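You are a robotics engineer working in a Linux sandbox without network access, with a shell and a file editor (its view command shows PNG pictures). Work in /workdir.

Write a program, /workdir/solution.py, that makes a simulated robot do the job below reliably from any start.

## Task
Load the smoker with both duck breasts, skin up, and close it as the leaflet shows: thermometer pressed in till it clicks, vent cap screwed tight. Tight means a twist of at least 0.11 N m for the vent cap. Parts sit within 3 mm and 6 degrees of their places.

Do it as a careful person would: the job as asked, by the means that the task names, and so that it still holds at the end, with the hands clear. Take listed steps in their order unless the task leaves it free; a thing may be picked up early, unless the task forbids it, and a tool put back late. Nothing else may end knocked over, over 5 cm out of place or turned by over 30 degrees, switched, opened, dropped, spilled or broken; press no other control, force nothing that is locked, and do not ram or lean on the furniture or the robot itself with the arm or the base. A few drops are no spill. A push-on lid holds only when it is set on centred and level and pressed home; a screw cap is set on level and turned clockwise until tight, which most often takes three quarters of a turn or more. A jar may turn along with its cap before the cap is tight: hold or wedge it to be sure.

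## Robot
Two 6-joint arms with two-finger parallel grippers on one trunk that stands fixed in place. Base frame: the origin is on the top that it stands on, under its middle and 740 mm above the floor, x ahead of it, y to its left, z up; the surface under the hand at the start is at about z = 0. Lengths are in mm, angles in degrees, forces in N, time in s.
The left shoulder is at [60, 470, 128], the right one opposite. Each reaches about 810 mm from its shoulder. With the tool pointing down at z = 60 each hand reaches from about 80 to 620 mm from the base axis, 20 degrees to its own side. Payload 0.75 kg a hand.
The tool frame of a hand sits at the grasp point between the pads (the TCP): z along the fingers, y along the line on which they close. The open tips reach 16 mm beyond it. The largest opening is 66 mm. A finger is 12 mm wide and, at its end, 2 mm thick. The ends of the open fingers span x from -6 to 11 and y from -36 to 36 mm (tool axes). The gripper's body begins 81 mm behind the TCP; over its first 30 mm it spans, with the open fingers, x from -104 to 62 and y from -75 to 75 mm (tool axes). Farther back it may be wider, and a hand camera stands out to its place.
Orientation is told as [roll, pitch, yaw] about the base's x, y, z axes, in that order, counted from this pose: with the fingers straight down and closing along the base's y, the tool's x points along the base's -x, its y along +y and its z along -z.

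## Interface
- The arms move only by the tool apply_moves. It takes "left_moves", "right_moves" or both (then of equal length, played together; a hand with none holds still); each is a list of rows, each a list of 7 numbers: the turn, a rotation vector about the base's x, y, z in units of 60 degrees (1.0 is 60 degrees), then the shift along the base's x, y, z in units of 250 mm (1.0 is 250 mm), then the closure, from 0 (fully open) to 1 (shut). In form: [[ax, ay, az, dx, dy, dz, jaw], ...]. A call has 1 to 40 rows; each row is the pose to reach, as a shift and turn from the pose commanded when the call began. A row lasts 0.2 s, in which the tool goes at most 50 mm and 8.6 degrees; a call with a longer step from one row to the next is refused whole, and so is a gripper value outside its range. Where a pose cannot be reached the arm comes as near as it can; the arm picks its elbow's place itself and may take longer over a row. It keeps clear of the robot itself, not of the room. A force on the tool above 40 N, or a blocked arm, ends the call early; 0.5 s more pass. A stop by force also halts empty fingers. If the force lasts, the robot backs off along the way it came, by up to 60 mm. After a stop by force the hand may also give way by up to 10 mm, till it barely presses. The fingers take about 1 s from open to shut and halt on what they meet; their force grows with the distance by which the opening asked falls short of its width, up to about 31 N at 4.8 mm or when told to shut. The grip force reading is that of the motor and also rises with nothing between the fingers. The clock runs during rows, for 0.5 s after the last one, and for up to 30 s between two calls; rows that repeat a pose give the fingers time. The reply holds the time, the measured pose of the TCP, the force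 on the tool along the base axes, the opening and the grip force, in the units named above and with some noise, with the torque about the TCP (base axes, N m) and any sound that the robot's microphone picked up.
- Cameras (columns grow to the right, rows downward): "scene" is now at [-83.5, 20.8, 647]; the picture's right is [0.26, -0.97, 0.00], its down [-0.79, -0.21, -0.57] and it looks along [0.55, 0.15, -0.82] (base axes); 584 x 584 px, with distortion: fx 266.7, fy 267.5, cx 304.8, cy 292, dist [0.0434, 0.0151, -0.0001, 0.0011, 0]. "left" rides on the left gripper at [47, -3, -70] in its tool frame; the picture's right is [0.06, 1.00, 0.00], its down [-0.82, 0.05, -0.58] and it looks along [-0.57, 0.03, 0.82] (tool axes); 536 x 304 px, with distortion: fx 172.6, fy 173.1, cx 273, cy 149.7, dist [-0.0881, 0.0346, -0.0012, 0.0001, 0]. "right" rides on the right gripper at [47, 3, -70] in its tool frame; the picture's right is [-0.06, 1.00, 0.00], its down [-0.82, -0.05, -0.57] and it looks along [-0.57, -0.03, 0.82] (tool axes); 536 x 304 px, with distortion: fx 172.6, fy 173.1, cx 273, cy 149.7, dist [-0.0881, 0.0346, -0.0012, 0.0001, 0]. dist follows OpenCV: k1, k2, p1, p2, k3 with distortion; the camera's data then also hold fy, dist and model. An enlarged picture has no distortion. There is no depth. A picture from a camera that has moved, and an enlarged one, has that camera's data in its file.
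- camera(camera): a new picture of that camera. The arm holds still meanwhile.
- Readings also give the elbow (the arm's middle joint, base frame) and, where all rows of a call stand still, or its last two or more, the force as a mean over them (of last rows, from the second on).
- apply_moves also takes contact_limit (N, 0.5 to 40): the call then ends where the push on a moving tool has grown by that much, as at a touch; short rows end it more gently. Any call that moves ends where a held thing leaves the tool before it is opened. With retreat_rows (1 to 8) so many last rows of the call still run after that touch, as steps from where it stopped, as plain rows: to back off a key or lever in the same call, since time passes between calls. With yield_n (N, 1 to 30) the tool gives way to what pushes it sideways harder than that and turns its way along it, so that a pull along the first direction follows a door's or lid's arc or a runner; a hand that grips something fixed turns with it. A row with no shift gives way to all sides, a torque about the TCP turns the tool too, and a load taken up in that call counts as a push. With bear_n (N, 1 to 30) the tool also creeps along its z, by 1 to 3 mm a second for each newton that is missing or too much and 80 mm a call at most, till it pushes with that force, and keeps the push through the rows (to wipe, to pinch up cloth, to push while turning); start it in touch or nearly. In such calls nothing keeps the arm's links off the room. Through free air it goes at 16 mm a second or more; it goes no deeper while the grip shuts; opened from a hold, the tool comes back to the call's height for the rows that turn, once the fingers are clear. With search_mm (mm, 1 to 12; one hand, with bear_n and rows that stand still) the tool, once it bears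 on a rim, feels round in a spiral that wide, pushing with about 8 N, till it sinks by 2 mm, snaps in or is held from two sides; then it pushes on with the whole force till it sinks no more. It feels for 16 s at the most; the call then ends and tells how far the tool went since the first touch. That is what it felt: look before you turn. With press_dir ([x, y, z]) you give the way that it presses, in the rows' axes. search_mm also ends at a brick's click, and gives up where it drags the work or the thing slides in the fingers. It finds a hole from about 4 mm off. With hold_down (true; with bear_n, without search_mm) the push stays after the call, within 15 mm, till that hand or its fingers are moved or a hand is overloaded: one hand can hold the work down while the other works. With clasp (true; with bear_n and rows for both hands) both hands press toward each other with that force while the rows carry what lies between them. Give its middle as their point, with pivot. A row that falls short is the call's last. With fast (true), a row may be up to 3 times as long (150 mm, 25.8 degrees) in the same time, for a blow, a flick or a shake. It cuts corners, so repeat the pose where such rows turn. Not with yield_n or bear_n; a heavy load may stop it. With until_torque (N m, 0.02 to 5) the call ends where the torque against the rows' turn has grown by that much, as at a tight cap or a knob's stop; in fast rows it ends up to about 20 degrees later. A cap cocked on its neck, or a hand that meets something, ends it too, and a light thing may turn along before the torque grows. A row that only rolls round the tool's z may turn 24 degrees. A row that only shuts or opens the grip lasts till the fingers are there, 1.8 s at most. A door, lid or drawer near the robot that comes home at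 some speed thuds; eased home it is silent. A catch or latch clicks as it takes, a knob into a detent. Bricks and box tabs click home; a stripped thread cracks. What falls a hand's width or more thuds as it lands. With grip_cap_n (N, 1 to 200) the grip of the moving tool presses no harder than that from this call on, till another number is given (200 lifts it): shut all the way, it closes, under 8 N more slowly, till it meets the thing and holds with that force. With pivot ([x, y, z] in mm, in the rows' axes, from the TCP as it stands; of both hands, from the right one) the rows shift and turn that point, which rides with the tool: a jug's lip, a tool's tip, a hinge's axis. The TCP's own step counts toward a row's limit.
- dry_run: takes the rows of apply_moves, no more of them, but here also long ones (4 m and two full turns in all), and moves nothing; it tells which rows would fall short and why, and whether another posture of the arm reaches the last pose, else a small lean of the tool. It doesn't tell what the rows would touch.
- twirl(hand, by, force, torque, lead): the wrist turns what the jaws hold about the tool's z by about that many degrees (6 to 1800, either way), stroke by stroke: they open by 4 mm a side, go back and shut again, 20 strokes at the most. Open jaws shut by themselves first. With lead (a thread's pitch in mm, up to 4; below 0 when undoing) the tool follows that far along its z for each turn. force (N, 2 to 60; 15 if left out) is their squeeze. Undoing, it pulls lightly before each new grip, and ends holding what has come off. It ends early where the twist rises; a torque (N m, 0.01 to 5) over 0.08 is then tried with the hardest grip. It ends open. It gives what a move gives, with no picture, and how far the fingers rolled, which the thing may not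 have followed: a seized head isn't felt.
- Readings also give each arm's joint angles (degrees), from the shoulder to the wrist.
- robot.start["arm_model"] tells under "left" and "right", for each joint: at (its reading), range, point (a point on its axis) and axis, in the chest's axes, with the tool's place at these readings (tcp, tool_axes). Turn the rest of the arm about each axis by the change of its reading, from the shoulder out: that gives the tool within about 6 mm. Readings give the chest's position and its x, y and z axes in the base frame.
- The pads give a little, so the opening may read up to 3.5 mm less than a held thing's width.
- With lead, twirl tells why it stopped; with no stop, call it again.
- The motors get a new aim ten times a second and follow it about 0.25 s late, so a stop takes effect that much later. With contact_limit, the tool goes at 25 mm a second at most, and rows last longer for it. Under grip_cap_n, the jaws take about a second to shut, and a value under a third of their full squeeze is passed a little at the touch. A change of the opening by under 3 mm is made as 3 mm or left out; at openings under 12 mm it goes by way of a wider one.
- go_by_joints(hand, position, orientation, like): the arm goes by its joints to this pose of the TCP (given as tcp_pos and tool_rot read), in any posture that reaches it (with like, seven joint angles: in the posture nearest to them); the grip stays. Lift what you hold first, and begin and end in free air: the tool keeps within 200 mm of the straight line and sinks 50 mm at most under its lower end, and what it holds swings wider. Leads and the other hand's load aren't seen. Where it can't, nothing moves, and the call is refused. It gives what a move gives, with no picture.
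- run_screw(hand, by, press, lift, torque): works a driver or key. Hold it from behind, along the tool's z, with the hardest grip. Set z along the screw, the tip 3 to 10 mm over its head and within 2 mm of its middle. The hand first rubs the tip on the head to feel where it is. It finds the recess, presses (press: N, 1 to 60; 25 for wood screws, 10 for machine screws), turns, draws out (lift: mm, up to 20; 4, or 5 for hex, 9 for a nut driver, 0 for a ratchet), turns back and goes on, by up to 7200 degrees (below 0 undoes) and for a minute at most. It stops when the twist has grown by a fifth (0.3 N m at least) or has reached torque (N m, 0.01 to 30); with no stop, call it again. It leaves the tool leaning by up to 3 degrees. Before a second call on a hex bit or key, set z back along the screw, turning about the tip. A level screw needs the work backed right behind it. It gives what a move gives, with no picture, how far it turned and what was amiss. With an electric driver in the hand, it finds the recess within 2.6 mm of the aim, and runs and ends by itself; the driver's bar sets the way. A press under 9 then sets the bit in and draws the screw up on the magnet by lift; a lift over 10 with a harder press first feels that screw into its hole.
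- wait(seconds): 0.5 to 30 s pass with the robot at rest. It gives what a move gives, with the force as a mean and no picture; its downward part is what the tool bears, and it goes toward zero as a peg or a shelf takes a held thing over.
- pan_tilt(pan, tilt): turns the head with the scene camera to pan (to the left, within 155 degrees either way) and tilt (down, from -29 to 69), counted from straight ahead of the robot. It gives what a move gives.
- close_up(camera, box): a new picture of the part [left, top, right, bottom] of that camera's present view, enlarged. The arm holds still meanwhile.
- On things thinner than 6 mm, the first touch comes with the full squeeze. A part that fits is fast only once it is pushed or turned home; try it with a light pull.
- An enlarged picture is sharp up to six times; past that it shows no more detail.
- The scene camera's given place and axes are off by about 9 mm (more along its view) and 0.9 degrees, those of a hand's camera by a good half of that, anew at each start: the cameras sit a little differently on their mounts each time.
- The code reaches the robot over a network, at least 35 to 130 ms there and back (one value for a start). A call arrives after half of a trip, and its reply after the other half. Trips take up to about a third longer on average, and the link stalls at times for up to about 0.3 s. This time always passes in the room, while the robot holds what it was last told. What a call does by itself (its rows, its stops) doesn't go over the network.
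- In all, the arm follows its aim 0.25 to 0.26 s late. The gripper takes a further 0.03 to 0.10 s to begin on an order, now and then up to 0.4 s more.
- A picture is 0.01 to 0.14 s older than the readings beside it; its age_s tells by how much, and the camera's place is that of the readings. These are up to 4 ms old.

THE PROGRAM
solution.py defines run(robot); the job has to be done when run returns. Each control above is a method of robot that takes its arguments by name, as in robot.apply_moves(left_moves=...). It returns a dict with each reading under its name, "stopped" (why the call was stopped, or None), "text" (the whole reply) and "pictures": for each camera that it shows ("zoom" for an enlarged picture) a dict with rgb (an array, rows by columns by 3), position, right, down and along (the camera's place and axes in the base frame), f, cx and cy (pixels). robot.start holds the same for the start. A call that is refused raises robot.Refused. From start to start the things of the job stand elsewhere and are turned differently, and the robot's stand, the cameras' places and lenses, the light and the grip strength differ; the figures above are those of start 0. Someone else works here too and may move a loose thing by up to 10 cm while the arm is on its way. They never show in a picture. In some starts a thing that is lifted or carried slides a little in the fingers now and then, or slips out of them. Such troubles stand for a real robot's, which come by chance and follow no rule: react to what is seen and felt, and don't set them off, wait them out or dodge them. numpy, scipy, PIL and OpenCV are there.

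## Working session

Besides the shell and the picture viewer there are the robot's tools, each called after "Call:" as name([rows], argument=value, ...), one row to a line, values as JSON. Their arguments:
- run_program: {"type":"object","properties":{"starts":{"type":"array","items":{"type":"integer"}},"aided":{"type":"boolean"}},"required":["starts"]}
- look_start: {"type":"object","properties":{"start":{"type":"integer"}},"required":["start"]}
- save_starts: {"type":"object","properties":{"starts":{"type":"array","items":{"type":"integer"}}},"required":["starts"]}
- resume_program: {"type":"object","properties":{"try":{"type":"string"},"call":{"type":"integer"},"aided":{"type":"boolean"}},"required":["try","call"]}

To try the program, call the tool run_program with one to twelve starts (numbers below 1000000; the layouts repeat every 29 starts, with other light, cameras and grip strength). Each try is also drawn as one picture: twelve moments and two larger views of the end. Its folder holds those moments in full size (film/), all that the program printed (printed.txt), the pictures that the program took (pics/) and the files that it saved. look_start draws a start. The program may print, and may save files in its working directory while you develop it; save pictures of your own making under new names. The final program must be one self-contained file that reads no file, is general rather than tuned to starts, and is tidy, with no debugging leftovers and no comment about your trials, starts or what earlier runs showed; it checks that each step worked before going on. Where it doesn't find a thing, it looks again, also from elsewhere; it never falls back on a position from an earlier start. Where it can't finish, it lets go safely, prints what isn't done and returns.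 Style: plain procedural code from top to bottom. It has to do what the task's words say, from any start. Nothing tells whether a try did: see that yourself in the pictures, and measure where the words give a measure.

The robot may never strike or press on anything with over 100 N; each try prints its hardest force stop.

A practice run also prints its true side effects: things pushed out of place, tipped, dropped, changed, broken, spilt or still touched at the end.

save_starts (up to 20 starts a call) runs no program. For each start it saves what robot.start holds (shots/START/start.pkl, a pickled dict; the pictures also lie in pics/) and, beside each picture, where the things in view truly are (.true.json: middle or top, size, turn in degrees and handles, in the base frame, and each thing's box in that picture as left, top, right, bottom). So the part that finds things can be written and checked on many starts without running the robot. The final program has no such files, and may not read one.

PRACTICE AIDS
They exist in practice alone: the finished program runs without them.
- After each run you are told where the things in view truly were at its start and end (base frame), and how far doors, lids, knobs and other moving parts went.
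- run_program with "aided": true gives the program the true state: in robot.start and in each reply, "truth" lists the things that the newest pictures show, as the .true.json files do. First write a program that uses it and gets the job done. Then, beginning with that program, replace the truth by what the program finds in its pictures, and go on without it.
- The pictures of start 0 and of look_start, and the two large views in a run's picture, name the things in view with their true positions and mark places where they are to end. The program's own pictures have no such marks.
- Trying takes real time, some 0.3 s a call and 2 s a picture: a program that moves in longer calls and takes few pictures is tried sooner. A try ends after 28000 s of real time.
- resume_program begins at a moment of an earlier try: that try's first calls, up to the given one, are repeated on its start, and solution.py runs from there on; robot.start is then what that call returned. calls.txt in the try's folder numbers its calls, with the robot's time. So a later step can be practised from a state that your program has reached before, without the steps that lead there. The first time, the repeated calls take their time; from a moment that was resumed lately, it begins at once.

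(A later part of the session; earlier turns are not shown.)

```bash
cd /workdir; sed -n 1050,1580p solution.py
```

```text
            tools = [links(hand, q)[2] for q in between]
            if all((np.array(apart(A, B)) <= [step, 8.2]).all() for A, B in zip(tools, tools[1:])):
                break
        rows += between[1:]
    while rows:
        origin, moves = links(hand, drive['command'])[2], []
        while rows and len(moves) < 40 and apart(origin, links(hand, rows[0])[2])[1] < 160:
            drive['command'] = rows.pop(0)
            T = links(hand, drive['command'])[2]
            moves.append(np.r_[untwist(T @ inv(origin))[3:] / 60, (T - origin)[:3, 3] / 250, drive['jaw']].tolist())
        note_reply(state['robot'].apply_moves(**{hand + '_moves': moves}, **options))
        if state['reply']['stopped']:
            note_command(hand, state['q'][hand])
            drive['emptied'] |= 'left the tool' in state['reply']['stopped']
            return False
        if 'out of reach' in state['reply']['text']:
            drive['command'] = state['q'][hand] + lag(hand, state['q'][hand], drive['sense'])
            return False
    return True


def reading_for(hand, T):
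    """The joint readings at which the tool is truly at T."""
    q = joints(hand, shift(*-state['errors'][SLOT[hand]][17:]) @ T)
    return q - joint_errors(hand, q, state['errors'])


def move(hand, path, step=40.0, free=True, **options):
    """Take the tool through these true poses. In free air the joints' lag is learnt on the way."""
    drive, begun = state['drive'][hand], state['q'][hand]
    aims, last, aim, sense = [], begun, drive['command'], drive['sense']
    drive['bias'] *= np.exp(-abs(reading_for(hand, path[-1]) - begun).max() / 60)
    for T in path:
        q = reading_for(hand, T)
        going = abs(q - last) > SMALLEST_STEP
        turning = going & (np.sign(q - last) != sense)
        sense = np.where(going, np.sign(q - last), sense)
        lead = lag(hand, q, sense)
        if len(path) > 1 and not aims and turning.any():
            aims.append(np.where(turning, last + lead, aim))
        aim, last = np.where(going, q + lead, aim), np.where(going, q, last)
        aims.append(aim)
    drive['sense'] = sense
    done = send(hand, aims, step, **options)
    if done and free:
        miss = np.clip(last - state['q'][hand], -0.5, 0.5) * (last != begun)
        drive['bias'] = np.clip(drive['bias'] + 0.35 * miss, -0.8, 0.8)
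        drive['rub'] = np.clip(drive['rub'] + 0.06 * miss * sense / FRICTION, 0.7, 1.4)
    return done


def straight(A, B, spacing=12.0):
    """Poses along the straight way from A to B."""
    change = untwist(inv(A) @ B)
    count = int(max(norm(change[:3]) / spacing, norm(change[3:]) / 6)) + 1
    return [A @ twist(change * i / count) for i in range(1, count + 1)]


def glide(hand, T, **options):
    return move(hand, straight(where(hand), T), **options)


def align(hand, T, near, level=0.8, point=(0, 0, 0)):
    """Bring a point of the tool (tool frame) to its place at the pose T, sparing the coarse wrist joints."""
    point = np.array(point, float)
    for _ in range(7):
        now = where(hand)
        miss = carry(T, point) - carry(now, point)
        turned = apart(now, T)[1] > level
        if not turned and norm(miss * [1, 1, 0.5]) < near:
            return True
        q = joints(hand, now)
        q[:3] += np.degrees(np.linalg.solve(levers(hand, q, point)[:3].T, miss / 1000))
        if not glide(hand, T if turned or norm(miss) > 5 else links(hand, q)[2]):
            return False
    return norm((carry(T, point) - carry(where(hand), point)) * [1, 1, 0.5]) < 2 * near


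def set_jaw(hand, width, **options):
    drive = state['drive'][hand]
    drive['jaw'] = float(np.clip(1 - width / 66, 0, 1))
    send(hand, [drive['command']] * 2, **options)
    return state['reply'][hand + '_width']


# ---------------------------------------------------------------- planning

BULK = {**SOLIDS, 'rack': [block(3, 22, 46, 56), block(101.5, 65.5, 0, 25.5)]}
# Per kind: the height of the fingertips on the part, its width there and the squeeze.
GRIPS = {'cup': (7.5, 56, 20), 'puck': (11.2, 46.8, 20), 'tray': (6, 17.8, 200), 'rack': (36, 11.4, 200), 'duck': (5, 53, 6),
         'lid': (14, 37, 200), 'cap': (4, 31.6, 20), 'thermometer': (37, 44, 200)}
GRIPS_FROM_BELOW = {'cup': (10, 56, 20), 'duck': (17, 53, 6), 'cap': (11, 31.6, 20), 'thermometer': (18, 4.9, 200)}
WEIGHTS = {'cup': 0.8, 'puck': 0.2, 'tray': 4, 'rack': 2, 'duck': 2, 'lid': 4, 'cap': 0.3, 'thermometer': 0.5}
SEATS = {'cup': ('pan', 0, 4), 'puck': ('pan', 0, 9.2), 'tray': ('pan', 0, 30.4), 'rack': ('pan', 0, 34.4), 'duck': ('pan', 50, 62),
         'lid': ('pan', 0, 87.5), 'cap': ('lid', VENT, 15.5), 'thermometer': ('lid', GROMMET, -15.5)}
LIES_ON = {'rack': 'tray', 'duck': 'rack'}
# A breast's outline is skewed against its length.
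DUCK_SKEW = 1.8


def gripper_cloud(width):
    """Points on the gripper, each with the room that it needs."""
    points = []
    for solid in GRIPPER:
        ends = corners(solid)
        sides = [(a, b) for a, b in itertools.combinations(ends, 2) if (a != b).sum() == 1]
        points += [line(a, b, int(norm(a - b) / 14) + 1)[:, :3] for a, b in sides] + [ends]
    for finger in fingers(width):
        points += [line(finger[i], finger[j], 7)[:, :3] for i, j in ((2, 4), (3, 5), (4, 6), (5, 7), (0, 8), (1, 9), (6, 10))] + [finger]
    points = np.vstack(points)
    return np.c_[points, np.interp(points[:, 2], [-80, -30, 8], [7, 3, 0])]


def clearance(hand, cloud, poses, ignored=(), extra=()):
    """The room that a cloud of points on a hand has to spare at each of these poses."""
    points = np.vstack([carry(T, cloud[:, :3]) for T in poses])
    least = np.minimum(points[:, 2], distance(ROBOT_PARTS, points))
    things = [(BULK[kind_of(name)], where(name)) for name in state['poses'] if name not in ignored]
    for other in HANDS:
        if other != hand and load_of(other):
            jaws = [block(12, 6, -60, 16, y=side * (state['reply'][other + '_width'] / 2 + 6)) for side in (1, -1)]
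            things.append((GRIPPER + jaws, where(other)))
    for solids, T in [*things, *state['fixtures'].values(), *extra]:
        least = np.minimum(least, distance(solids, carry(inv(T), points)))
    return (least.reshape(len(poses), -1) - cloud[:, 3]).min(1)


def strain(hand, T, weight=0.0, reserve=3):
    """A cost for the arm's posture at T under a load; endless where it can't be taken with this much in reserve."""
    span = norm(wrist_of(hand, T))
    if not 170 < span < 600 - 2 * reserve:
        return np.inf
    q = joints(hand, T) - state['errors'][SLOT[hand][:6]]
    spare = np.minimum(q - [-143, -103, 12, -123, 9, -169], [143, 70, 175, 123, 125, 169] - q)
    if spare.min() < reserve:
        return np.inf
    stretch = max(span - 560, 0) / 18
    overload = max(norm((T[:3, 3] - SHOULDER[hand])[:2]) - 740 + 42 * weight, 0) / 8 if weight > 1 else 0
    return (np.maximum(18 - spare, 0) ** 2).sum() / 100 + stretch ** 2 + overload ** 2 + abs(q[5]) / 200


def grasp_pose(kind, azimuth, lean, roll=0.0, slide=0.0, from_below=False):
    """The tool's pose in the part's frame. The rack's round handle goes deep between the pads."""
    T = turn(z=azimuth) @ turn(x=roll) @ turn(y=lean) @ DOWN @ shift(0 if kind == 'cap' else -2, 0, -1 if kind == 'rack' else -10)
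    tips = -GRIPS_FROM_BELOW[kind][0] if from_below else GRIPS[kind][0]
    height = tips + 15.3 if kind == 'rack' else tips + 0.3 * abs(roll) - carry(T, FINGER[:2])[:, 2].min()
    return turn(x=180 * from_below) @ shift(0, slide, height) @ T


def grasps(kind, from_below=False, awkward=False):
    """The ways to take a part, each with a cost. Awkward ones are from the side or off the middle."""
    azimuths = (-90, 90) if kind in ('duck', 'rack') else range(0, 360, 15)
    steepest = 88 if awkward and kind in ROUND else 48
    rolls = range(-30, 31, 10) if kind == 'rack' else (0, -8, 8) if awkward and kind == 'duck' else (0,)
    slides = range(-28, 29, 14) if awkward and kind == 'duck' else (0,)
    best_slide = 14 * (from_below and kind == 'duck')
    return [(grasp_pose(kind, azimuth, lean, roll, slide, from_below),
             (np.hypot(lean, roll) / 18) ** 2 + (abs(slide) - best_slide) ** 2 / 40)
            for azimuth, lean, roll, slide in itertools.product(azimuths, range(-steepest, steepest + 1, 8), rolls, slides)]


def tipped(kind, grasp):
    """A part's pose against its resting one, where the hand is too slanted to lay it flat and lets it tip over."""
    excess = tilt_of(grasp @ DOWN) - 45
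    if kind not in LEANS or not 5 < excess < 60:
        return np.eye(4)
    T = turn(*excess * unit(np.cross([0, 0, 1], grasp[:3, 2])))
    return shift(z=-carry(T, EDGES[kind][:, :3])[:, 2].min()) @ T


def is_from_below(kind, grasp):
    return kind in GRIPS_FROM_BELOW and grasp[2, 2] > 0.3


def grip_of(name, grasp):
    """The width of a part in a grasp, the squeeze, and how far the jaws open to take it and to leave it."""
    kind = kind_of(name)
    _, width, squeeze = (GRIPS_FROM_BELOW if is_from_below(kind, grasp) else GRIPS)[kind]
    if kind == 'duck':
        return width, squeeze, 66 if holder(name) or off_pan(where(name)[:3, 3]) > 0 else 61, 57.5
    return width, squeeze, min(width + 24, 66), width + 10


def seats(name, share=0.5):
    """The poses, in the frame of the part that carries it, at which a part is in its place.

    The rack and the breasts follow the part that they lie on by this share of its offset.
    """
    kind, base = kind_of(name), np.eye(4)
    _, x, z = SEATS[kind]
    sides, skew = [x], 0
    if kind == 'duck':
        taken = [(inv(where('pan')) @ where(other))[0, 3] for other in state['fitted'] if kind_of(other) == 'duck' and other != name]
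        sides, skew = [side for side in (x, -x) if all(side * other < 0 for other in taken)], DUCK_SKEW
    if LIES_ON.get(kind) in state['fitted']:
        T = inv(where('pan')) @ where(LIES_ON[kind])
        base = shift(*share * T[:2, 3]) @ turn(z=share * ((yaw_of(T) + 90) % 180 - 90))
    return [base @ shift(side, 0, z) @ turn(z=yaw + skew) for side in sides for yaw in range(0, 360, 15 if kind in ROUND else 180)]


def off_pan(points):
    """How far the nearest of some points is from the pan, as seen from above."""
    return distance([block(120, 82.5, -1e4, 1e4)], carry(inv(where('pan')), np.atleast_2d(points))).min()


def pan_wall(T):
    """The pan's thin wall, filled in on the side on which the tool at T is not."""
    return [block(147, 110, 0, 92.8, 29.6) if off_pan(T[:3, 3]) < 0 else block(119.8, 82.3, 0, 92.8)], where('pan')


def hover_height(name, T):
    """How far a part has to be lifted from the pose T to pass over the pan."""
    top, least = {'cap': (112, 30), 'thermometer': (112, 50)}.get(name, (94, 30))
    points = np.vstack([carry(T, EDGES[kind_of(name)][::4, :3]), T[:3, 3]])
    lowest = points[:, 2].min()
    return max(top + 8 - lowest, 20) if off_pan(points) < 3 and lowest < top + 50 else least


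def blame(hand, T):
    """A cost for a pose of a hand that is like one at which it has failed."""
    return sum(6 for other, pose in state['failures'] if other == hand and (np.array(apart(pose, T)) < [25, 20]).all())


def on_towel(points):
    """How far some points lie over the towel, from nought to one."""
    return state['towel'][cells_of(points)] * (points[:, 2] < 100)


def best_way(name, source, hands, choices, targets, known, may_tip=False):
    """The cheapest free way (cost, hand, grasp, target's number) to put a part at one of the targets.

    The part is taken at the pose source; without one it is in the hand already. What was worked out is kept in known.
    """
    kind, ways, held = kind_of(name), [], source is None
    lift, hovers = 0 if held else hover_height(name, source), [hover_height(name, target) for target, _ in targets]
    tips = np.vstack([finger[:6] for finger in fingers(grip_of(name, choices[0][0])[2])])
    for hand, (grasp, effort) in itertools.product(hands, choices):
        if not held:
            T = source @ grasp
            effort += max(strain(hand, pose, WEIGHTS[kind]) for pose in (T, shift(z=lift) @ T, T @ shift(z=-45)))
            effort += (tilt_of(T @ DOWN) / 30) ** 2 + blame(hand, T) + 30 * on_towel(carry(T, tips)).max()
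        release = tipped(kind, grasp) @ grasp if may_tip else grasp
        for number, (target, extra) in enumerate(targets if effort < np.inf else ()):
            T = target @ release
            key = hand, (np.round(T, 1) + 0.0).tobytes()
            if key not in known:
                strains = [strain(hand, shift(z=z) @ T, WEIGHTS[kind], 0 if held else 3) for z in (0, hovers[number])]
                known[key] = max(strains) + blame(hand, T)
            if known[key] + extra < np.inf:
                ways.append((effort + known[key] + extra, hand, grasp, number, T))
    wide, narrow = (gripper_cloud(width) for width in grip_of(name, choices[0][0])[2:])
    for cost, hand, grasp, number, T in sorted(ways, key=lambda way: way[0]):
        checks = [(narrow, [shift(z=z) @ T for z in (0, 15, 30, 50)], [])]
        if not held:
            T = source @ grasp
            lifted = [shift(z=30) @ T] if source[2, 3] < 150 else []
            checks.insert(0, (wide, [T @ shift(z=-z) for z in (0, 20, 45)] + lifted, [(BULK[kind], source)]))
        for cloud, poses, extra in checks:
            key = hand, (np.round(poses[0], 1) + 0.0).tobytes(), len(extra)
            if key not in known:
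                known[key] = clearance(hand, cloud, poses, [name], extra + [pan_wall(poses[0])]).min()
            if known[key] < (-2 if held else -0.5) - 0.6 * min(state['setbacks'], 5):
                break
        else:
            return cost, hand, grasp, number
    return np.inf, None, None, None


def seat_targets(name):
    """The part's seats in the base frame. The lid's cost what its cap and its thermometer will."""
    targets = []
    for seat in seats(name):
        T, cost = where(SEATS[kind_of(name)][0]) @ seat, 0
        if name == 'lid':
            cost = min(strain(hand, T @ shift(VENT, 0, 30) @ turn(z=azimuth) @ DOWN) for hand in HANDS for azimuth in range(0, 360, 90))
            cost += carry(T, np.array([VENT, 0, 0]))[0] / 200
        targets.append((T, cost))
    return targets


def cells_of(points):
    return tuple(np.clip((points[:, :2] - GRID[0, 0]) / CELL, 0, np.array(GRID.shape[:2]) - 1).astype(int).T)


def resting_places(name, inverted):
    """Free places on the table, those between the hands first: for each, the poses in which a part can lie there."""
    kind = kind_of(name)
    lying = shift(z=21.8) @ turn(y=61) @ shift(z=-44.4) if kind == 'thermometer' else np.eye(4)
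    lying = shift(z=max(solid[6] for solid in SOLIDS[kind])) @ turn(x=180) if inverted else lying
    yaws = (0,) if kind in ('cup', 'puck', 'cap') else range(0, 360 if kind in ('lid', 'thermometer') else 180, 30)
    body = carry(lying, EDGES[kind][::5, :3])
    body[:, :2] += unit(body[:, :2]) * (abs(EDGES[kind][:, 6]).max() + 10)
    for x, y in sorted(itertools.product(range(110, 500, 30), range(-420, 421, 30)), key=lambda place: 0.6 * place[0] + abs(place[1])):
        poses = []
        for T in (shift(x, y) @ turn(z=yaw) for yaw in yaws):
            points = carry(T, body)
            bare = state['bare'][cells_of(points)].mean() > 0.95
            if bare or (kind in ('lid', 'tray', 'rack') and state['seen'][cells_of(points)].all()):
                if clearance(holder(name), np.c_[points[:, :2], np.full((len(points), 2), [14.1, 0])], [np.eye(4)], [name]) > 14:
                    poses.append(shift(z=0 if bare else BOARD) @ T @ lying)
        if poses:
            yield poses


def meeting_places():
    """Poses in the air at which a hand offers a part's top to the other."""
    for x, z in ((260, 260), (300, 310), (220, 220)):
        yield [shift(x, 0, z) @ turn(z=azimuth) @ turn(y=tilt) for azimuth in (-90, 90) for tilt in (80, 95)]


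def plan(name, aside=False, taker=None):
    """The next leg of a part's way: (hand, grasp, goal, pose). The goal is its 'seat', the 'table' or the other 'hand'."""
    kind, targets, held, known = kind_of(name), seat_targets(name), holder(name) and not taker, {}
    inverted = is_from_below(kind, state['poses'][name]) if held else kind in GRIPS_FROM_BELOW and tilt_of(where(name)) > 125
    meeting = inverted and not aside
    source, hands = (None, [holder(name)]) if held else (where(name), [taker] if taker else HANDS)
    choices = [(inv(state['poses'][name]), 0)] if held else grasps(kind, inverted, state['setbacks'] > 0)
    cost, hand, grasp, number = (np.inf,) * 4 if inverted or aside else best_way(name, source, hands, choices, targets, known)
    if cost == np.inf and not holder(name) and best_way(name, source, hands, choices, [(source, 0)], known)[0] == np.inf:
        return None
    best = cost, (hand, grasp, 'seat', seats(name)[number]) if cost < np.inf else None
    for count, poses in enumerate(meeting_places() if meeting else resting_places(name, inverted)):
        if best[0] < 12 + 4 * count or count > 40:
            break
        stops = []
        for T in poses:
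            takers = [HANDS[int(T[1, 2] < 0)]] if meeting else HANDS
            onward = min(best_way(name, T, takers, grasps(kind), targets, known)[0], 50 if aside or meeting else np.inf)
            stops += [(shift(z=drop) @ T @ turn(z=spin), onward + 6 + drop) for spin in range(0, 360, 15 if kind in ROUND else 360)
                      for drop in (0, 6)[:1 + bool(held and aside)] if onward < np.inf]
        cost, hand, grasp, number = best_way(name, source, hands, choices, stops, known, may_tip=True)
        if cost < best[0]:
            best = cost, (hand, grasp, 'hand' if meeting else 'table', stops[number][0] @ tipped(kind, grasp))
    return best[1]


def within_reach(hand, T, span=596.0):
    """T, drawn toward the shoulder as far as the arm needs it."""
    wrist = wrist_of(hand, T)
    radius = norm(wrist[:2])
    allowed = np.clip(radius, 120, np.sqrt(max(span ** 2 - wrist[2] ** 2, 120 ** 2)))
    return shift(*wrist[:2] * (allowed / radius - 1)) @ T


def travel(hand, goal):
    """Take the tool, with what it holds, to a pose in free air by a way that touches nothing."""
    start, goal, held = where(hand), within_reach(hand, goal), load_of(hand)
    cloud = gripper_cloud(state['reply'][hand + '_width'])[::2]
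    for name in held:
        points = carry(inv(start) @ where(name), EDGES[kind_of(name)][::3, :3])
        cloud = np.vstack([cloud, np.c_[points, np.zeros(len(points))]])
    at_ends, routes = clearance(hand, cloud, [start, goal], held), []
    for height, bow in itertools.product((0, 130, 160, 190, 230, 290), (0, 0.5, 1)):
        A, B = (within_reach(hand, shift(z=max(height - T[2, 3], 0)) @ T, max(norm(wrist_of(hand, T)), 565)) for T in (start, goal))
        qa, qb = joints(hand, A), joints(hand, B)
        count = int(max(apart(A, B)[0] / 32, abs(qb - qa).max() / 6)) + 2
        route = straight(start, A, 25) if apart(start, A)[0] > 1 else []
        for s in np.arange(1, count + 1) / count:
            s = s - np.sin(2 * np.pi * s) / 16
            T = links(hand, qa + (qb - qa) * s)[2]
            T[:3, 3] = (A + (B - A) * s)[:3, 3]
            T[0, 3] += bow * np.sin(np.pi * s) * (320 - T[0, 3])
            route.append(within_reach(hand, T, max(norm(wrist_of(hand, A)), norm(wrist_of(hand, B)), 565)))
        route += straight(B, goal, 25) if apart(B, goal)[0] > 1 else []
        needed = [min(15, *(at_ends - 2 + [0.15 * apart(T, end)[0] for end in (start, goal)])) for T in route]
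        routes.append((np.maximum(needed - clearance(hand, cloud, route, held), 0).sum(), route))
        if routes[-1][0] == 0:
            break
    return move(hand, min(routes, key=lambda entry: entry[0])[1], step=48)


def park(hand):
    """Send an empty hand to its waiting place."""
    if not load_of(hand) and apart(where(hand), WAITING[hand])[0] > 50:
        travel(hand, WAITING[hand])
        anchor(hand, WAITING[hand])


def make_room(hand):
    park(HANDS[hand == 'left'])


# ---------------------------------------------------------------- searching

SEARCH_ORDER = ('lid', 'tray', 'rack', 'duck1', 'duck2', 'cup', 'cap', 'puck', 'thermometer')
PAN_SLACK = [10, 10, 0.3, 0.15, 0.15, 3]
TABLE_AREAS = np.array(list(itertools.product((80, 280, 480), range(-600, 601, 200), [20.0])))
LEAST_WORTH = {'cup': 0.42, 'puck': 0.25, 'cap': 0.3, 'thermometer': 0.22}


def level_at(name, point):
    """The height at which a part would rest at a point."""
    carrier, _, z = SEATS[kind_of(name)]
    return BOARD / 2 if off_pan(point) > 0 else z if carrier == 'pan' else 98


def adopt(name, camera, worth, T):
    """Believe a match if it is good enough. A hand's camera has to confirm it with a closer look."""
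    if worth < LEAST_WORTH.get(name, 0.4):
        return False
    if name == 'puck' and T[2, 2] < 0.5 * T[0, 2]:
        T = flipped(name, T)
    set_part(name, T, FALLEN_SLACK if name in state['fallen'] else slack(kind_of(name)) + [8, 8, 0, 0, 0, 0])
    if look(camera, name)[0] is False and camera != 'scene':
        lose(name)
    return name in state['poses']


def best_match(matches):
    return max(matches, key=lambda match: match[0])


def seat_match(name, pictures, camera):
    """The worth and the pose of the best match for a part in its seat."""
    loose = name == 'thermometer'
    starts = [(0, where(SEATS[kind_of(name)][0]) @ seat @ shift(z=10 * loose)) for seat in seats(name)[:4]]
    worth, T = best_pose(name, pictures, camera, starts, np.array([2, 2, 2 + 5 * loose, 2, 2, 2]))
    return worth + 0.03, T


def fallen_matches(name, pictures, point):
    """Matches for a part that fell: round the point where it was lost, wherever the table has changed, and in the pan."""
    areas = [(point, 150)] + [(place, 40) for place in changed_places(pictures, state['before']) if name in ROUND]
    middle = where('pan')[:3, 3]
    matches = [hunt(name, pictures, 'scene', [place], radius, former=state['before']) for place, radius in areas]
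    return matches + [detect(name, pictures, 'scene', [other for other in SMALL if other != 'cup'], level_at(name, middle), middle, 200)]


def find_pan(pictures, camera):
    """Find the pan, with all that is in it, in pictures from one place."""
    top = 'lid' if 'lid' in state['fitted'] else 'pan'
    former = where('pan') if 'pan' in state['poses'] else None
    near = () if former is None else (former[:3, 3], 280)
    worth, T = detect(top, pictures, camera, ['leaflet'], SEATS['lid'][2] * (top == 'lid'), *near)
    if worth < 0.3:
        return False
    yaw = 0 if former is None else yaw_of(former)
    set_part('pan', shift(*T[:2, 3]) @ turn(z=yaw + (yaw_of(T) - yaw + 90) % 180 - 90), PAN_SLACK)
    if look(camera, 'pan')[0]:
        return True
    if former is None:
        lose('pan')
    else:
        set_part('pan', former, PAN_SLACK)
    return False


def locate_pan(pictures):
    """Make sure where the pan stands: from the head, or else from a hand high over the table."""
    if 'pan' in state['poses'] and look('scene', 'pan')[0] or find_pan(pictures, 'scene'):
        return True
    for y in (150, -50):
        hand = vantage('pan', np.array([340, y, 0]), 280)
        found = hand and find_pan([snap(hand)], hand)
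        if hand:
            park(hand)
        if found:
            return True
    return False


def take_stock(suspect=None):
    """Look over the whole table for the pan, for the suspect part and for those that aren't where they were."""
    for hand in HANDS:
        park(hand)
    pictures = survey()
    if not locate_pan(pictures):
        return False
    if 'leaflet' not in state['fixtures']:
        map_table(pictures)
    loose = [name for name in SEARCH_ORDER if name not in state['fitted'] and not holder(name)]
    lost = [name for name in loose if name == suspect or name not in state['poses'] or look('scene', name)[0] is False]
    last = {name: (where(name), centre(name)) for name in lost if name in state['poses']}
    for name in last:
        lose(name)
    for name in lost:
        matches = [detect(name, pictures, 'scene', [*state['poses'], 'leaflet'])]
        if name == suspect and name in last:
            matches += [best_pose(name, pictures, 'scene', [(0, last[name][0])], slack(kind_of(name))),
                        seat_match(name, pictures, 'scene')]
            if name in state['fallen'] or best_match(matches)[0] < 0.58:
                state['fallen'].add(name)
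                matches += fallen_matches(name, pictures, last[name][1])
        if name in SMALL and best_match(matches)[0] < 0.42:
            former = state['before'] if name in state['fallen'] else None
            worth, T = hunt(name, pictures, 'scene', TABLE_AREAS, 110, [*state['poses'], 'leaflet'], former)
            matches.append((worth - 0.05, T))
        if not adopt(name, 'scene', *best_match(matches)) and name in last:
            set_part(name, last[name][0], slack(kind_of(name)))
    if 'holder' not in state['fixtures'] and 'thermometer' in state['poses']:
        worth, T = detect('holder', pictures, 'scene', [*state['poses'], 'leaflet'], BOARD)
        state['fixtures']['holder'] = SOLIDS['holder'], shift(*(T if worth > 0.5 else where('thermometer'))[:2, 3], BOARD)
    return True


def vantage(name, point, height):
    """Take the best placed hand to where its camera sees a point at a slant, from a new side each time. Gives that hand."""
    marks, options = point + BALL * [20, 20, 4], []
    screens = [(SOLIDS[kind_of(other)], inv(where(other))) for other in state['poses'] if other != name]
    for hand, azimuth, lean in itertools.product(HANDS, range(0, 360, 20), (0, -15, 15, -30, 30)):
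        T = shift(*point) @ turn(z=azimuth) @ turn(y=lean) @ DOWN @ shift(0.63 * height, 0, -height)
        cost = strain(hand, T) + norm(point - SHOULDER[hand]) / 150 + (lean / 15) ** 2
        if cost < np.inf and not load_of(hand):
            eye = (T @ state['mount'][hand])[:3, 3]
            unseen = sum(hidden(solids, carry(view, eye), carry(view, marks)).mean() for solids, view in screens)
            unseen += on_towel(np.linspace(point, eye, 9)[1:5]).mean()
            if name == 'cap' and name in state['fallen'] and name in state['poses']:
                unseen += max(0.7 - abs(where(name)[:3, 2] @ unit(eye - point)), 0)
            options.append((cost + 20 * unseen + blame(hand, T), hand, T))
    for _, hand, T in sorted(options, key=lambda option: option[0]):
        if clearance(hand, gripper_cloud(66), [T]) > 15:
            state['failures'].append((hand, T))
            make_room(hand)
            arrived = travel(hand, T)
            set_jaw(hand, 66)
            return hand if arrived else None
    return None


def agreement(name, T):
    """A bonus for a match that lies where the part is believed to be."""
    return 0 if T is None else np.interp(norm(carry(T, middle_of(kind_of(name))) - centre(name)), [20, 50, 150], [0.25, 0, -0.1])


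def inspect(name, point, height=90):
    """Look for a part round a point with a hand's camera, and learn how it lies."""
    kind, hand, fallen = kind_of(name), vantage(name, point, height), name in state['fallen']
    if hand is None:
        return False
    expected = [(0, where(name))] if name in state['poses'] else []
    if fallen and expected and kind not in ROUND and look(hand, name)[0]:
```

```bash
cd /workdir; sed -n 1580,2115p solution.py
```

```text
    if fallen and expected and kind not in ROUND and look(hand, name)[0]:
        return True
    ring = [point + carry(turn(z=azimuth), np.array([95, 0, 0])) for azimuth in range(0, 360, 60) if not expected]
    for margin, others in ((1.2 * height, ring), (30, [])):
        pictures, radius = [snap_around(hand, point[None], size_of(kind) + margin)], size_of(kind) + margin + 10
        matches = [detect(name, pictures, hand, ['duck1', 'duck2'] * (kind == 'duck'), level_at(name, point), point, radius),
                   best_pose(name, pictures, hand, expected, slack(kind))]
        if fallen and kind in ROUND or (fallen or expected) and best_match(matches)[0] < 0.5:
            matches.append(hunt(name, pictures, hand, [point] + others * (kind in ROUND), min(margin, 70)))
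        if fallen and name in state['poses']:
            matches = [(worth + agreement(name, T), T) for worth, T in matches]
        worth, T = best_match(matches)
        if T is None:
            return False
        point, expected = carry(T, middle_of(kind)), [(0, T)] if worth > 0.5 or expected else []
    return adopt(name, hand, worth, T)


def locate(name):
    """Make sure where a loose part lies. If it is lost, look for it where a hand last touched it and all round the pan."""
    former = where(name) if name in state['poses'] else None
    if former is not None:
        plain = kind_of(name) not in ROUND and name not in state['fallen'] and state['setbacks'] < 2
        place = centre(name)
        found = plain and look('scene', name)[0] or inspect(name, place, 90 if kind_of(name) in ROUND else 150)
        state['tried'] += [place] * (1 if found else 3)
        if found:
            return True
        lose(name)
    around = np.array([(100, 190), (100, -190), (0, 0), (-150, 200), (-150, -200), (0, 420), (0, -420)]) + where('pan')[:2, 3]
    for x, y in [*state['touched'][-1:], *around]:
        if inspect(name, np.array([x, y, 10 + level_at(name, np.array([x, y, 0]))]), 170):
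            if kind_of(name) not in ROUND or inspect(name, centre(name)):
                return True
            lose(name)
    if former is not None:
        set_part(name, former, FALLEN_SLACK)
    return False


def calibrate_arm(hand):
    """Learn an arm's errors from views of the pan."""
    middle = where('pan')[:3, 3]
    bearing = np.degrees(np.arctan2(*(middle - SHOULDER[hand])[1::-1]))
    for swing, height in ((0, 200), (60 * np.sign(bearing), 170)):
        if not (travel(hand, shift(*middle[:2], height) @ turn(z=bearing - swing) @ shift(x=-30) @ DOWN) and look(hand, 'pan')[0]):
            return False
    return True


# ---------------------------------------------------------------- taking and putting

# Per kind: the heights over its seat of the last pause and of the release.
LOWERING = {'cup': (9, -0.5), 'puck': (14, -0.5), 'tray': (5, 1), 'rack': (5, 1), 'duck': (7, 2),
            'lid': (11, -0.5), 'cap': (12, -0.5), 'thermometer': (36, 20)}
# Per kind: how far it may seem to be off its seat, sideways, upward and by angle.
LIMITS = {'cup': (3.5, 3, 5), 'puck': (4, 5, 7), 'tray': (2.0, 2.8, 4), 'rack': (2.2, 2.8, 4), 'duck': (2.2, 4, 4),
          'lid': (3, 2.2, 1.3), 'cap': (2.5, 3, 5), 'thermometer': (2.5, 23.5, 10)}
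UNGUIDED = ('tray', 'rack', 'duck')


def calibrate_fingers(hand):
    """Find the hand camera's place from the fingers' edges."""
    views = []
    for width in (26, 66):
        edges = finger_edges(set_jaw(hand, width))
        views += [(snap(hand, box), edges) for box in (None, (170, 90, 375, 207))]
    state['mount'][hand] = inv(read_pose(state['reply'], hand)) @ camera_pose(views[-1][0])
    return measure_fingers(hand, views)


def holds(name):
    """Whether the jaws' opening shows that the part is still in them."""
    hand = holder(name)
    if hand is None or state['drive'][hand]['emptied']:
        return False
    width = grip_of(name, state['poses'][name])[0]
    return max(width - 6, 1.2) < state['reply'][hand + '_width'] < width + 3


def close_in(name, hand, grasp):
    """Bring the open fingers round a part under the hand's camera. Fails if the part isn't there any more."""
    make_room(hand)
    if not travel(hand, where(name) @ grasp @ shift(z=-70)):
        return False
    set_jaw(hand, grip_of(name, grasp)[2])
    if not (look(hand, name)[0] or holder(name) and look('scene', name)[0]):
        return False
    for _ in range(3):
        goal = where(name) @ grasp @ shift(z=-32)
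        align(hand, goal, 1.5, 1.5)
        loosen(name, [1, 1, 0.3, 0.3, 0.3, 1])
        if apart(where(hand), goal)[0] > 8 or look(hand, name)[0] is False:
            return False
        miss = apart(where(hand), where(name) @ grasp @ shift(z=-32))[0]
        if miss < 2.5:
            break
    if miss > 5 or not glide(hand, where(name) @ grasp, step=12, free=False):
        return False
    look(hand, name)
    goal = where(name) @ grasp
    if apart(where(hand), goal)[0] > 1.5:
        align(hand, shift(z=where(hand)[2, 3] - goal[2, 3]) @ goal, 1.2, 2.5)
    return apart(where(hand), goal)[0] < 6


def back_off(hand, length):
    glide(hand, within_reach(hand, where(hand) @ shift(z=-length)), step=14)


def take(name, hand, grasp):
    """Grip a part and lift it, or take it over from the other hand."""
    giver, lift, near = holder(name), hover_height(name, where(name)), close_in(name, hand, grasp)
    width, squeeze, opening, _ = grip_of(name, grasp)
    if not near or not max(width - 6, 1.2) < set_jaw(hand, 0, grip_cap_n=squeeze) < width + 3:
        state['failures'].append((hand, where(name) @ grasp))
        set_jaw(hand, opening, grip_cap_n=200)
        back_off(hand, 50)
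        return False
    state['drive'][hand]['emptied'] = False
    state['fallen'].discard(name)
    state.update(tried=[], misses=0)
    set_part(name, where(name), [1.2, 1.2, 1.0, 2, 2.5, 2], hand)
    expect_load(hand, WEIGHTS[kind_of(name)])
    if giver:
        set_jaw(giver, state['reply'][giver + '_width'] + 24, grip_cap_n=200)
        back_off(giver, 60)
        park(giver)
    else:
        rise(hand, lift)
    if holds(name):
        look(hand, name)
    return holds(name)


def nudge(name):
    """Push a part that can't be gripped where it lies away from the pan's wall or the robot, with the shut fingertips."""
    body, middle, cloud, options = carry(where(name), EDGES[kind_of(name)][::3, :3]), centre(name), gripper_cloud(0), []
    stroke, wall = 55 if off_pan(middle) > 0 else 25, pan_wall(shift(*middle))
    for azimuth in range(0, 360, 20):
        push = stroke * turn(z=azimuth)[:3, 0]
        room = clearance(None, np.c_[body, 0 * body[:, 0]], [shift(*share * push + [0, 0, 4]) for share in (0, 0.5, 1)], [name], [wall])
        end = (middle + push)[None]
        merit = min(abs(off_pan(end)), *distance(ROBOT_PARTS, end), end[0, 0] - NEAR_EDGE) / 4
        merit += 8 * state['bare'][cells_of(body + push)].mean()
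        behind = middle + push / stroke * (((body - middle) @ push).min() / stroke - 7)
        for hand, roll, lean, spin in itertools.product(HANDS, (0, -18, 18, -35, 35, -50, 50), (0, 15, 30), range(0, 360, 90)):
            T = shift(*behind) @ turn(z=azimuth) @ turn(roll, lean) @ turn(z=spin) @ DOWN @ shift(-3, 0, -13)
            path = [T @ shift(z=-60), T, shift(*push) @ T, shift(*push) @ T @ shift(z=-60)]
            if room.min() > min(room[0], 1) - 1:
                cost = max(strain(hand, pose) for pose in path) + (tilt_of(T @ DOWN) / 20) ** 2 + blame(hand, T) - merit
                options.append((cost, hand, path, push))
    for cost, hand, path, push in sorted(options, key=lambda option: option[0]):
        if cost < np.inf and clearance(hand, cloud, path, [name], [wall]).min() > 0:
            state['failures'].append((hand, path[1]))
            make_room(hand)
            if travel(hand, path[0]) and look(hand, name)[0] is not False:
                set_jaw(hand, 0)
                if glide(hand, path[1], step=12) and glide(hand, path[2], step=6, free=False):
                    set_part(name, shift(*push) @ where(name), FALLEN_SLACK)
                state['fallen'].add(name)
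                state['touched'].append(centre(name)[:2])
                back_off(hand, 60)
            return


def offset(name, target):
    """How far a part is from its target: sideways, upward and by angle."""
    T = inv(target) @ where(name)
    return norm(T[:2, 3]), T[2, 3], tilt_of(T) if kind_of(name) in ROUND else apart(target, where(name))[1]


def misfit(name):
    """The offset of a part from its nearest seat, or the larger one from its place on the part beneath."""
    offsets = []
    for share in (0, 1):
        targets = [where(SEATS[kind_of(name)][0]) @ seat for seat in seats(name, share)]
        offsets.append(offset(name, min(targets, key=lambda target: sum(apart(target, where(name))))))
    return np.max(offsets, 0)


def rise(hand, height):
    glide(hand, within_reach(hand, shift(z=height) @ where(hand)), step=14)


def let_go(name, carrier=None):
    hand, opening = holder(name), grip_of(name, state['poses'][name])[3]
    set_part(name, where(name), [2, 2, 2, 2, 2, 1.5], carrier)
    set_jaw(hand, opening, grip_cap_n=200)
    rise(hand, max(hover_height(name, where(name)), 40))


def set_down(name, T):
    """Lay a held part on the table."""
    hand = holder(name)
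    for lift in (35, 10, LOWERING[kind_of(name)][1] if kind_of(name) in UNGUIDED else 0):
        goal = shift(z=lift) @ T @ inv(state['poses'][name])
        if not ((travel(hand, goal) if lift > 20 else glide(hand, goal, step=8, free=lift > 5)) and holds(name)):
            return False
        if lift > 5:
            loosen(name, [0.6, 0.1, 0.6, 0.2, 1.2, 0.4])
            look(hand, name)
            look('scene', name)
    let_go(name)
    set_part(name, shift(*where(name)[:2, 3], T[2, 3]) @ shift(*-T[:3, 3]) @ T, slack(kind_of(name)))
    return True


def hand_over(name, T):
    """Offer a held part at a pose in the air, and take it there with the other hand."""
    giver = holder(name)
    make_room(giver)
    if not (travel(giver, T @ inv(state['poses'][name])) and holds(name)):
        return False
    look(giver, name)
    look('scene', name)
    leg = plan(name, taker=HANDS[giver == 'left'])
    return leg is not None and take(name, *leg[:2])


def watch(name, carrier):
    """Look at a held part and at its carrier. Tells whether both are about where they were expected."""
    loosen(name, [0.6, 0.1, 0.6, 0.2, 1.2, 0.4])
    answers = list(zip(look(holder(name), name, carrier), look('scene', name, carrier)))
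    return all(any(pair) for pair in answers)


def steer(name, carrier, seat, lift, near):
    """Bring a held part to this height over its seat, which is given in the carrier's frame."""
    hand = holder(name)
    for _ in range(5):
        goal = shift(z=lift) @ where(carrier) @ seat @ inv(state['poses'][name])
        align(hand, goal, near * 0.7, 1.5 if kind_of(name) in ROUND else 0.8, state['poses'][name][:3, 3])
        if not (holds(name) and watch(name, carrier)):
            return False
        side, up, angle = offset(name, where(carrier) @ seat)
        if side < near and abs(up - lift) < 2 * near and angle < 2:
            break
    return side < 2 * near


def put(name, seat):
    """Lower a held part on to its seat."""
    hand, carrier, (pause, release) = holder(name), SEATS[kind_of(name)][0], LOWERING[kind_of(name)]

    def goal(lift):
        return shift(z=lift) @ where(carrier) @ seat @ inv(state['poses'][name])

    seat = shift(*state['aim']) @ seat
    hover = hover_height(name, where(carrier) @ seat)
    make_room(hand)
    if not (travel(hand, goal(hover)) and holds(name) and watch(name, carrier) and steer(name, carrier, seat, hover, 1.6)):
        return False
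    for _ in range(4):
        if not (glide(hand, goal(pause), step=12) and steer(name, carrier, seat, pause, 0.9)):
            return False
        if kind_of(name) in UNGUIDED:
            return steer(name, carrier, seat, release, 0.9)
        for sway in (0, 1.5, 2.5):
            bottom = goal(release - sway)
            round_about = [shift(sway * np.cos(a), sway * np.sin(a)) @ bottom for a in np.arange(14) * np.pi / 6 if sway]
            move(hand, straight(where(hand), bottom) + round_about + [bottom] * bool(sway), step=6, free=False)
            if not (holds(name) and watch(name, carrier)):
                return False
            side, up, _ = offset(name, where(carrier) @ seat)
            if (np.array([side, up]) < LIMITS[name][:2]).all():
                return True
            if side > 3.5:
                break
    return False


def in_place(name, excess=0.0, places=()):
    """Look at a part from the head, and tell whether it is within its limits; None if it is out of sight.

    A part that rests level is taken to be at the mean of its believed place, the one seen now and these other places.
    """
    kind = kind_of(name)
    carrier, _, z = SEATS[kind]
    seen = look('scene', carrier, name)[1]
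    if kind in UNGUIDED and abs(misfit(name)[1]) < 4.5 and tilt_of(where(name)) < 6:
        assume_level(name, carrier, z)
        loosen(name, [1.5, 1.5, 0, 0, 0, 1])
        look('scene', carrier, name)
        T = inv(where(carrier)) @ where(name)
        place = np.mean([T[:2, 3], *level_places('scene', name), *places], 0)
        set_part(name, where(carrier) @ shift(*place, z) @ turn(z=yaw_of(T)), [0.7, 0.7, 0.4, 0.25, 0.25, 0.5], carrier)
    within = (misfit(name) - [excess, 0, 0] < LIMITS[kind]).all() and misfit(name)[1] > -6
    return seen if within else False


def seated(name, hand):
    """Look at a part that was put in, first with this hand's camera, and tell whether it sits in its place."""
    set_jaw(hand, 66)
    near = look(hand, SEATS[kind_of(name)][0], name)[1]
    places = level_places(hand, name) if near and kind_of(name) in UNGUIDED else []
    park(hand)
    far = in_place(name, places=places)
    return bool(far or near and (misfit(name) < LIMITS[kind_of(name)]).all())


# ---------------------------------------------------------------- pressing and screwing

def press_thermometer():
    """Push the dial straight down with the shut fingertips till it clicks."""
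    name, options = 'thermometer', []

    def pose(way, tip):
        return shift(*carry(where(name), np.array([0, 0, 49.7]))) @ way @ shift(*-tip)

    for hand, azimuth, lean in itertools.product(HANDS, range(0, 360, 15), [*range(-46, -5, 4), *range(6, 47, 4)]):
        way = turn(z=azimuth) @ turn(y=lean) @ DOWN
        tip = min(FINGER[:2], key=lambda corner: carry(way, corner)[2])
        T = pose(way, tip)
        cost = max(strain(hand, shift(z=z) @ T) for z in (-15, 40)) + (lean / 12) ** 2 + (joints(hand, T)[3] / 8) ** 2
        options.append((cost, hand, way, tip))
    cost, hand, way, tip = min(options, key=lambda option: option[0])
    if cost == np.inf:
        return False
    make_room(hand)
    travel(hand, shift(z=40) @ pose(way, tip))
    set_jaw(hand, 66)
    if not look(hand, 'lid', name)[1]:
        return False
    set_jaw(hand, 0, grip_cap_n=200)
    align(hand, shift(z=5) @ pose(way, tip), 1.0, 2.0, tip)
    glide(hand, shift(z=-2) @ pose(way, tip), step=5, free=False)
    state['heard'].clear()
    touch = carry(where(hand), tip)
    outward = unit((touch - SHOULDER[hand]) * [1, 1, 0])
    for force, sway in itertools.product(range(9, 46, 3), (0, 0.12, -0.12)):
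        q = state['q'][hand]
        pushed = send(hand, [q + lag(hand, q, np.zeros(6)) + give(hand, q, force * (sway * outward - [0, 0, 1]), tip)], step=8)
        if not pushed or state['heard'] or norm((carry(where(hand), tip) - touch)[:2]) > 8:
            break
    if state['heard'] and pushed:
        q = state['q'][hand]
        send(hand, [q + lag(hand, q, np.zeros(6)) + give(hand, q, [0, 0, -force], tip)], step=8)
    sunk = touch[2] - carry(where(hand), tip)[2]
    rise(hand, 45)
    set_jaw(hand, 66)
    clicked = bool({'click', 'snap'} & set(state['heard']))
    set_part(name, where('lid') @ seats(name)[0] if clicked else where(name) @ shift(z=-sunk / 2), [1, 1, 4, 2, 2, 1], 'lid')
    seen = look(hand, 'lid', name)[1]
    return clicked and seen is not False and misfit(name)[1] < 4


def twist_felt(hand):
    """The torque against a clockwise turn of the tool, in N m."""
    return -np.array(state['reply'][hand + '_moment']) @ where(hand)[:3, 2]


def screw_stroke(hand):
    """Turn the held cap clockwise as far as the wrist goes. Tells whether it came tight; None if it went wrong."""
    drive, firm = state['drive'][hand], 0
    while state['q'][hand][5] < 148:
        turned = send(hand, [drive['command'] + [0, 0, 0, 0, 0, 3 if firm else 8]])
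        if not turned or state['reply'][hand + '_width'] < GRIPS['cap'][1] - 5:
            return None
        firm = firm + 1 if twist_felt(hand) > 0.15 else 0
        if firm >= 2 and twist_felt(hand) > 0.3 or firm >= 7:
            return True
    return False


def tighten_cap():
    """Turn the cap clockwise, stroke by stroke, till it is tight."""
    name = 'cap'
    set_part(name, shift(*where(name)[:3, 3]), [1, 1, 1, 0.5, 0.5, 0], 'lid')
    options = [(strain(hand, where(name) @ way, reserve=0) + abs(joints(hand, where(name) @ way)[5] + 145) / 10, hand, way)
               for hand in HANDS for way in (grasp_pose(name, azimuth, 0) for azimuth in range(0, 360, 5))]
    cost, hand, way = min(options, key=lambda option: option[0])
    if cost == np.inf:
        return False
    tight = False if close_in(name, hand, way) else None
    for _ in range(10):
        if tight is not False:
            break
        set_jaw(hand, 0, grip_cap_n=200)
        tight = screw_stroke(hand)
        set_jaw(hand, 50, grip_cap_n=200)
        if tight is False:
            send(hand, [state['drive'][hand]['command'] + [0, 0, 0, 0, 0, -145 - state['q'][hand][5]]])
            loosen(name, [0.5, 0.5, 1, 0.3, 0.3, 0])
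            if not (look(hand, name)[0] and align(hand, where(name) @ way, 1.2, 2.0)):
                tight = None
    rise(hand, 45)
    set_jaw(hand, 66)
    loosen(name, [1, 1, 1.5, 1, 1, 0])
    seen = look(hand, 'lid', name)[1]
    side, up, angle = misfit(name)
    return bool(tight) and seen is not False and side < 3 and up < 0 and angle < 5


# ---------------------------------------------------------------- the job

FINISH = {'thermometer': press_thermometer, 'cap': tighten_cap}
NEIGHBOURS = {'rack': ('tray',), 'duck1': ('rack',), 'duck2': ('rack', 'duck1')}
RESTING_ON = {'tray': ('rack',), 'rack': ('duck2', 'duck1')}


def advance(name, aside=False):
    """Bring a part one leg nearer to its seat, or lay it aside. Tells whether that went as planned.

    After three misses with one grip the part is laid aside too, to be looked at and gripped anew.
    """
    carrier, _, z = SEATS[kind_of(name)]
    if not holder(name):
        if not locate(name):
            return False
        leg = plan(name, aside)
        if leg is None and state['setbacks'] > 1:
            nudge(name)
        if not (leg and take(name, *leg[:2])):
            return False
    leg = plan(name, aside or state['misses'] >= 3) or plan(name, True)
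    if leg is None:
        return False
    hand, grasp, goal, T = leg
    if not {'seat': put, 'table': set_down, 'hand': hand_over}[goal](name, T):
        if holds(name):
            state['misses'] += 1
            state['failures'].append((hand, (where(carrier) @ T if goal == 'seat' else T) @ grasp))
        return False
    if goal != 'seat':
        return True
    let_go(name, carrier)
    own, loose = state['poses'][name], name == 'thermometer'
    set_part(name, where(carrier) @ shift(*own[:2, 3], z + 14 * loose) @ turn(z=yaw_of(own)), [2, 2, 2 + 2 * loose, 2, 2, 1.5], carrier)
    if seated(name, hand):
        state['fitted'].add(name)
    elif kind_of(name) in UNGUIDED and misfit(name)[0] < 6:
        state['aim'] = np.clip(state['aim'] - 0.4 * (state['poses'][name] - T)[:2, 3], -2.5, 2.5)
    return name in state['fitted']


def recover(name):
    """After a leg that failed: get clear, and see where everything is now. Tells whether the pan was found."""
    hand = holder(name)
    state['setbacks'] += 1
    if holds(name):
        rise(hand, hover_height(name, where(name)))
    if holds(name) and travel(hand, shift(260, 0.88 * SHOULDER[hand][1], 200) @ shift(*-where(hand)[:3, 3]) @ where(hand)):
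        anchor(hand, links(hand, state['q'][hand])[2])
        loosen(name, [3, 0.3, 3, 1, 6, 2])
        look(hand, name)
    if hand and not holds(name):
        let_go(name)
        state['fallen'].add(name)
        state['touched'].append(centre(name)[:2])
        T = where(name)
        set_part(name, shift(*T[:2, 3], level_at(name, T[:3, 3])) @ turn(z=yaw_of(T)), FALLEN_SLACK)
    return take_stock(name) or take_stock(name)


def install(name):
    """Get a part into its seat and, if it is the thermometer or the cap, make it fast there."""
    for hand in HANDS:
        park(hand)
    state.update(before=survey(), failures=[], tried=[], touched=[], setbacks=0, aim=np.zeros(2))
    for _ in range(20):
        if name not in state['fitted']:
            if advance(name):
                continue
        elif name not in FINISH or FINISH[name]():
            return True
        elif take_stock() and in_place(name, 2) is not False:
            continue
        state['fitted'].discard(name)
        if not recover(name):
            return False
        excess = min(0.2 * state['setbacks'] - 0.2, 0.6)
        if name in state['poses'] and not holder(name) and misfit(name)[0] < 8 and in_place(name, excess):
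            set_part(name, where(name), [1, 1, 1, 1, 1, 1], SEATS[kind_of(name)][0])
            state['fitted'].add(name)
    return False


def lay_aside(name):
    """Put a part on a free place of the table."""
    state['fitted'].discard(name)
    for _ in range(4):
        if advance(name, aside=True):
            return True
        recover(name)
    return False


def mend_contents(last):
    """If the last part shifted one next to it, take that one back, and take out what lies on it. Gives the parts to put in again."""
    for name in (name for name in NEIGHBOURS.get(last, ()) if name in state['fitted']):
        loosen(name, [1.5, 1.5, 0, 0, 0, 1])
        if in_place(name, 0.7 if state['setbacks'] else 1.3) is False:
            removed = [other for other in RESTING_ON.get(name, ()) if other in state['fitted'] and lay_aside(other)]
            state['fitted'].discard(name)
            return [name, *reversed(removed)]
    return []


def prepare():
    """Get to know the cameras, the arms and the table."""
    for hand in HANDS:
        note_command(hand, state['q'][hand])
        anchor(hand, WAITING[hand])
    if not (all(calibrate_fingers(hand) or calibrate_fingers(hand) for hand in HANDS) and (take_stock() or take_stock())):
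        return False
    for hand in HANDS:
        make_room(hand)
        if not (calibrate_arm(hand) or take_stock() and calibrate_arm(hand)):
            return False
    return True


def clear_hands():
    """Lay down whatever is still held, and take both hands away."""
    for hand in HANDS:
        for name in load_of(hand):
            if not lay_aside(name) and holder(name):
                lowest = carry(where(name), EDGES[kind_of(name)][:, :3])[:, 2].min()
                glide(hand, shift(z=BOARD - lowest) @ where(hand), step=8, free=False, contact_limit=15)
                let_go(name)
        park(hand)


def run(robot):
    begin(robot)
    todo = list(PARTS[1:])
    try:
        for _ in range(20 if prepare() else 0):
            if not (todo and install(todo[0])):
                break
            todo = mend_contents(todo[0]) + todo[1:]
    except (robot.Refused, np.linalg.LinAlgError) as error:
        print('The work was broken off:', error)
    clear_hands()
    print('Not done: ' + ', '.join(todo) if todo else 'The smoker is loaded and closed.')
```

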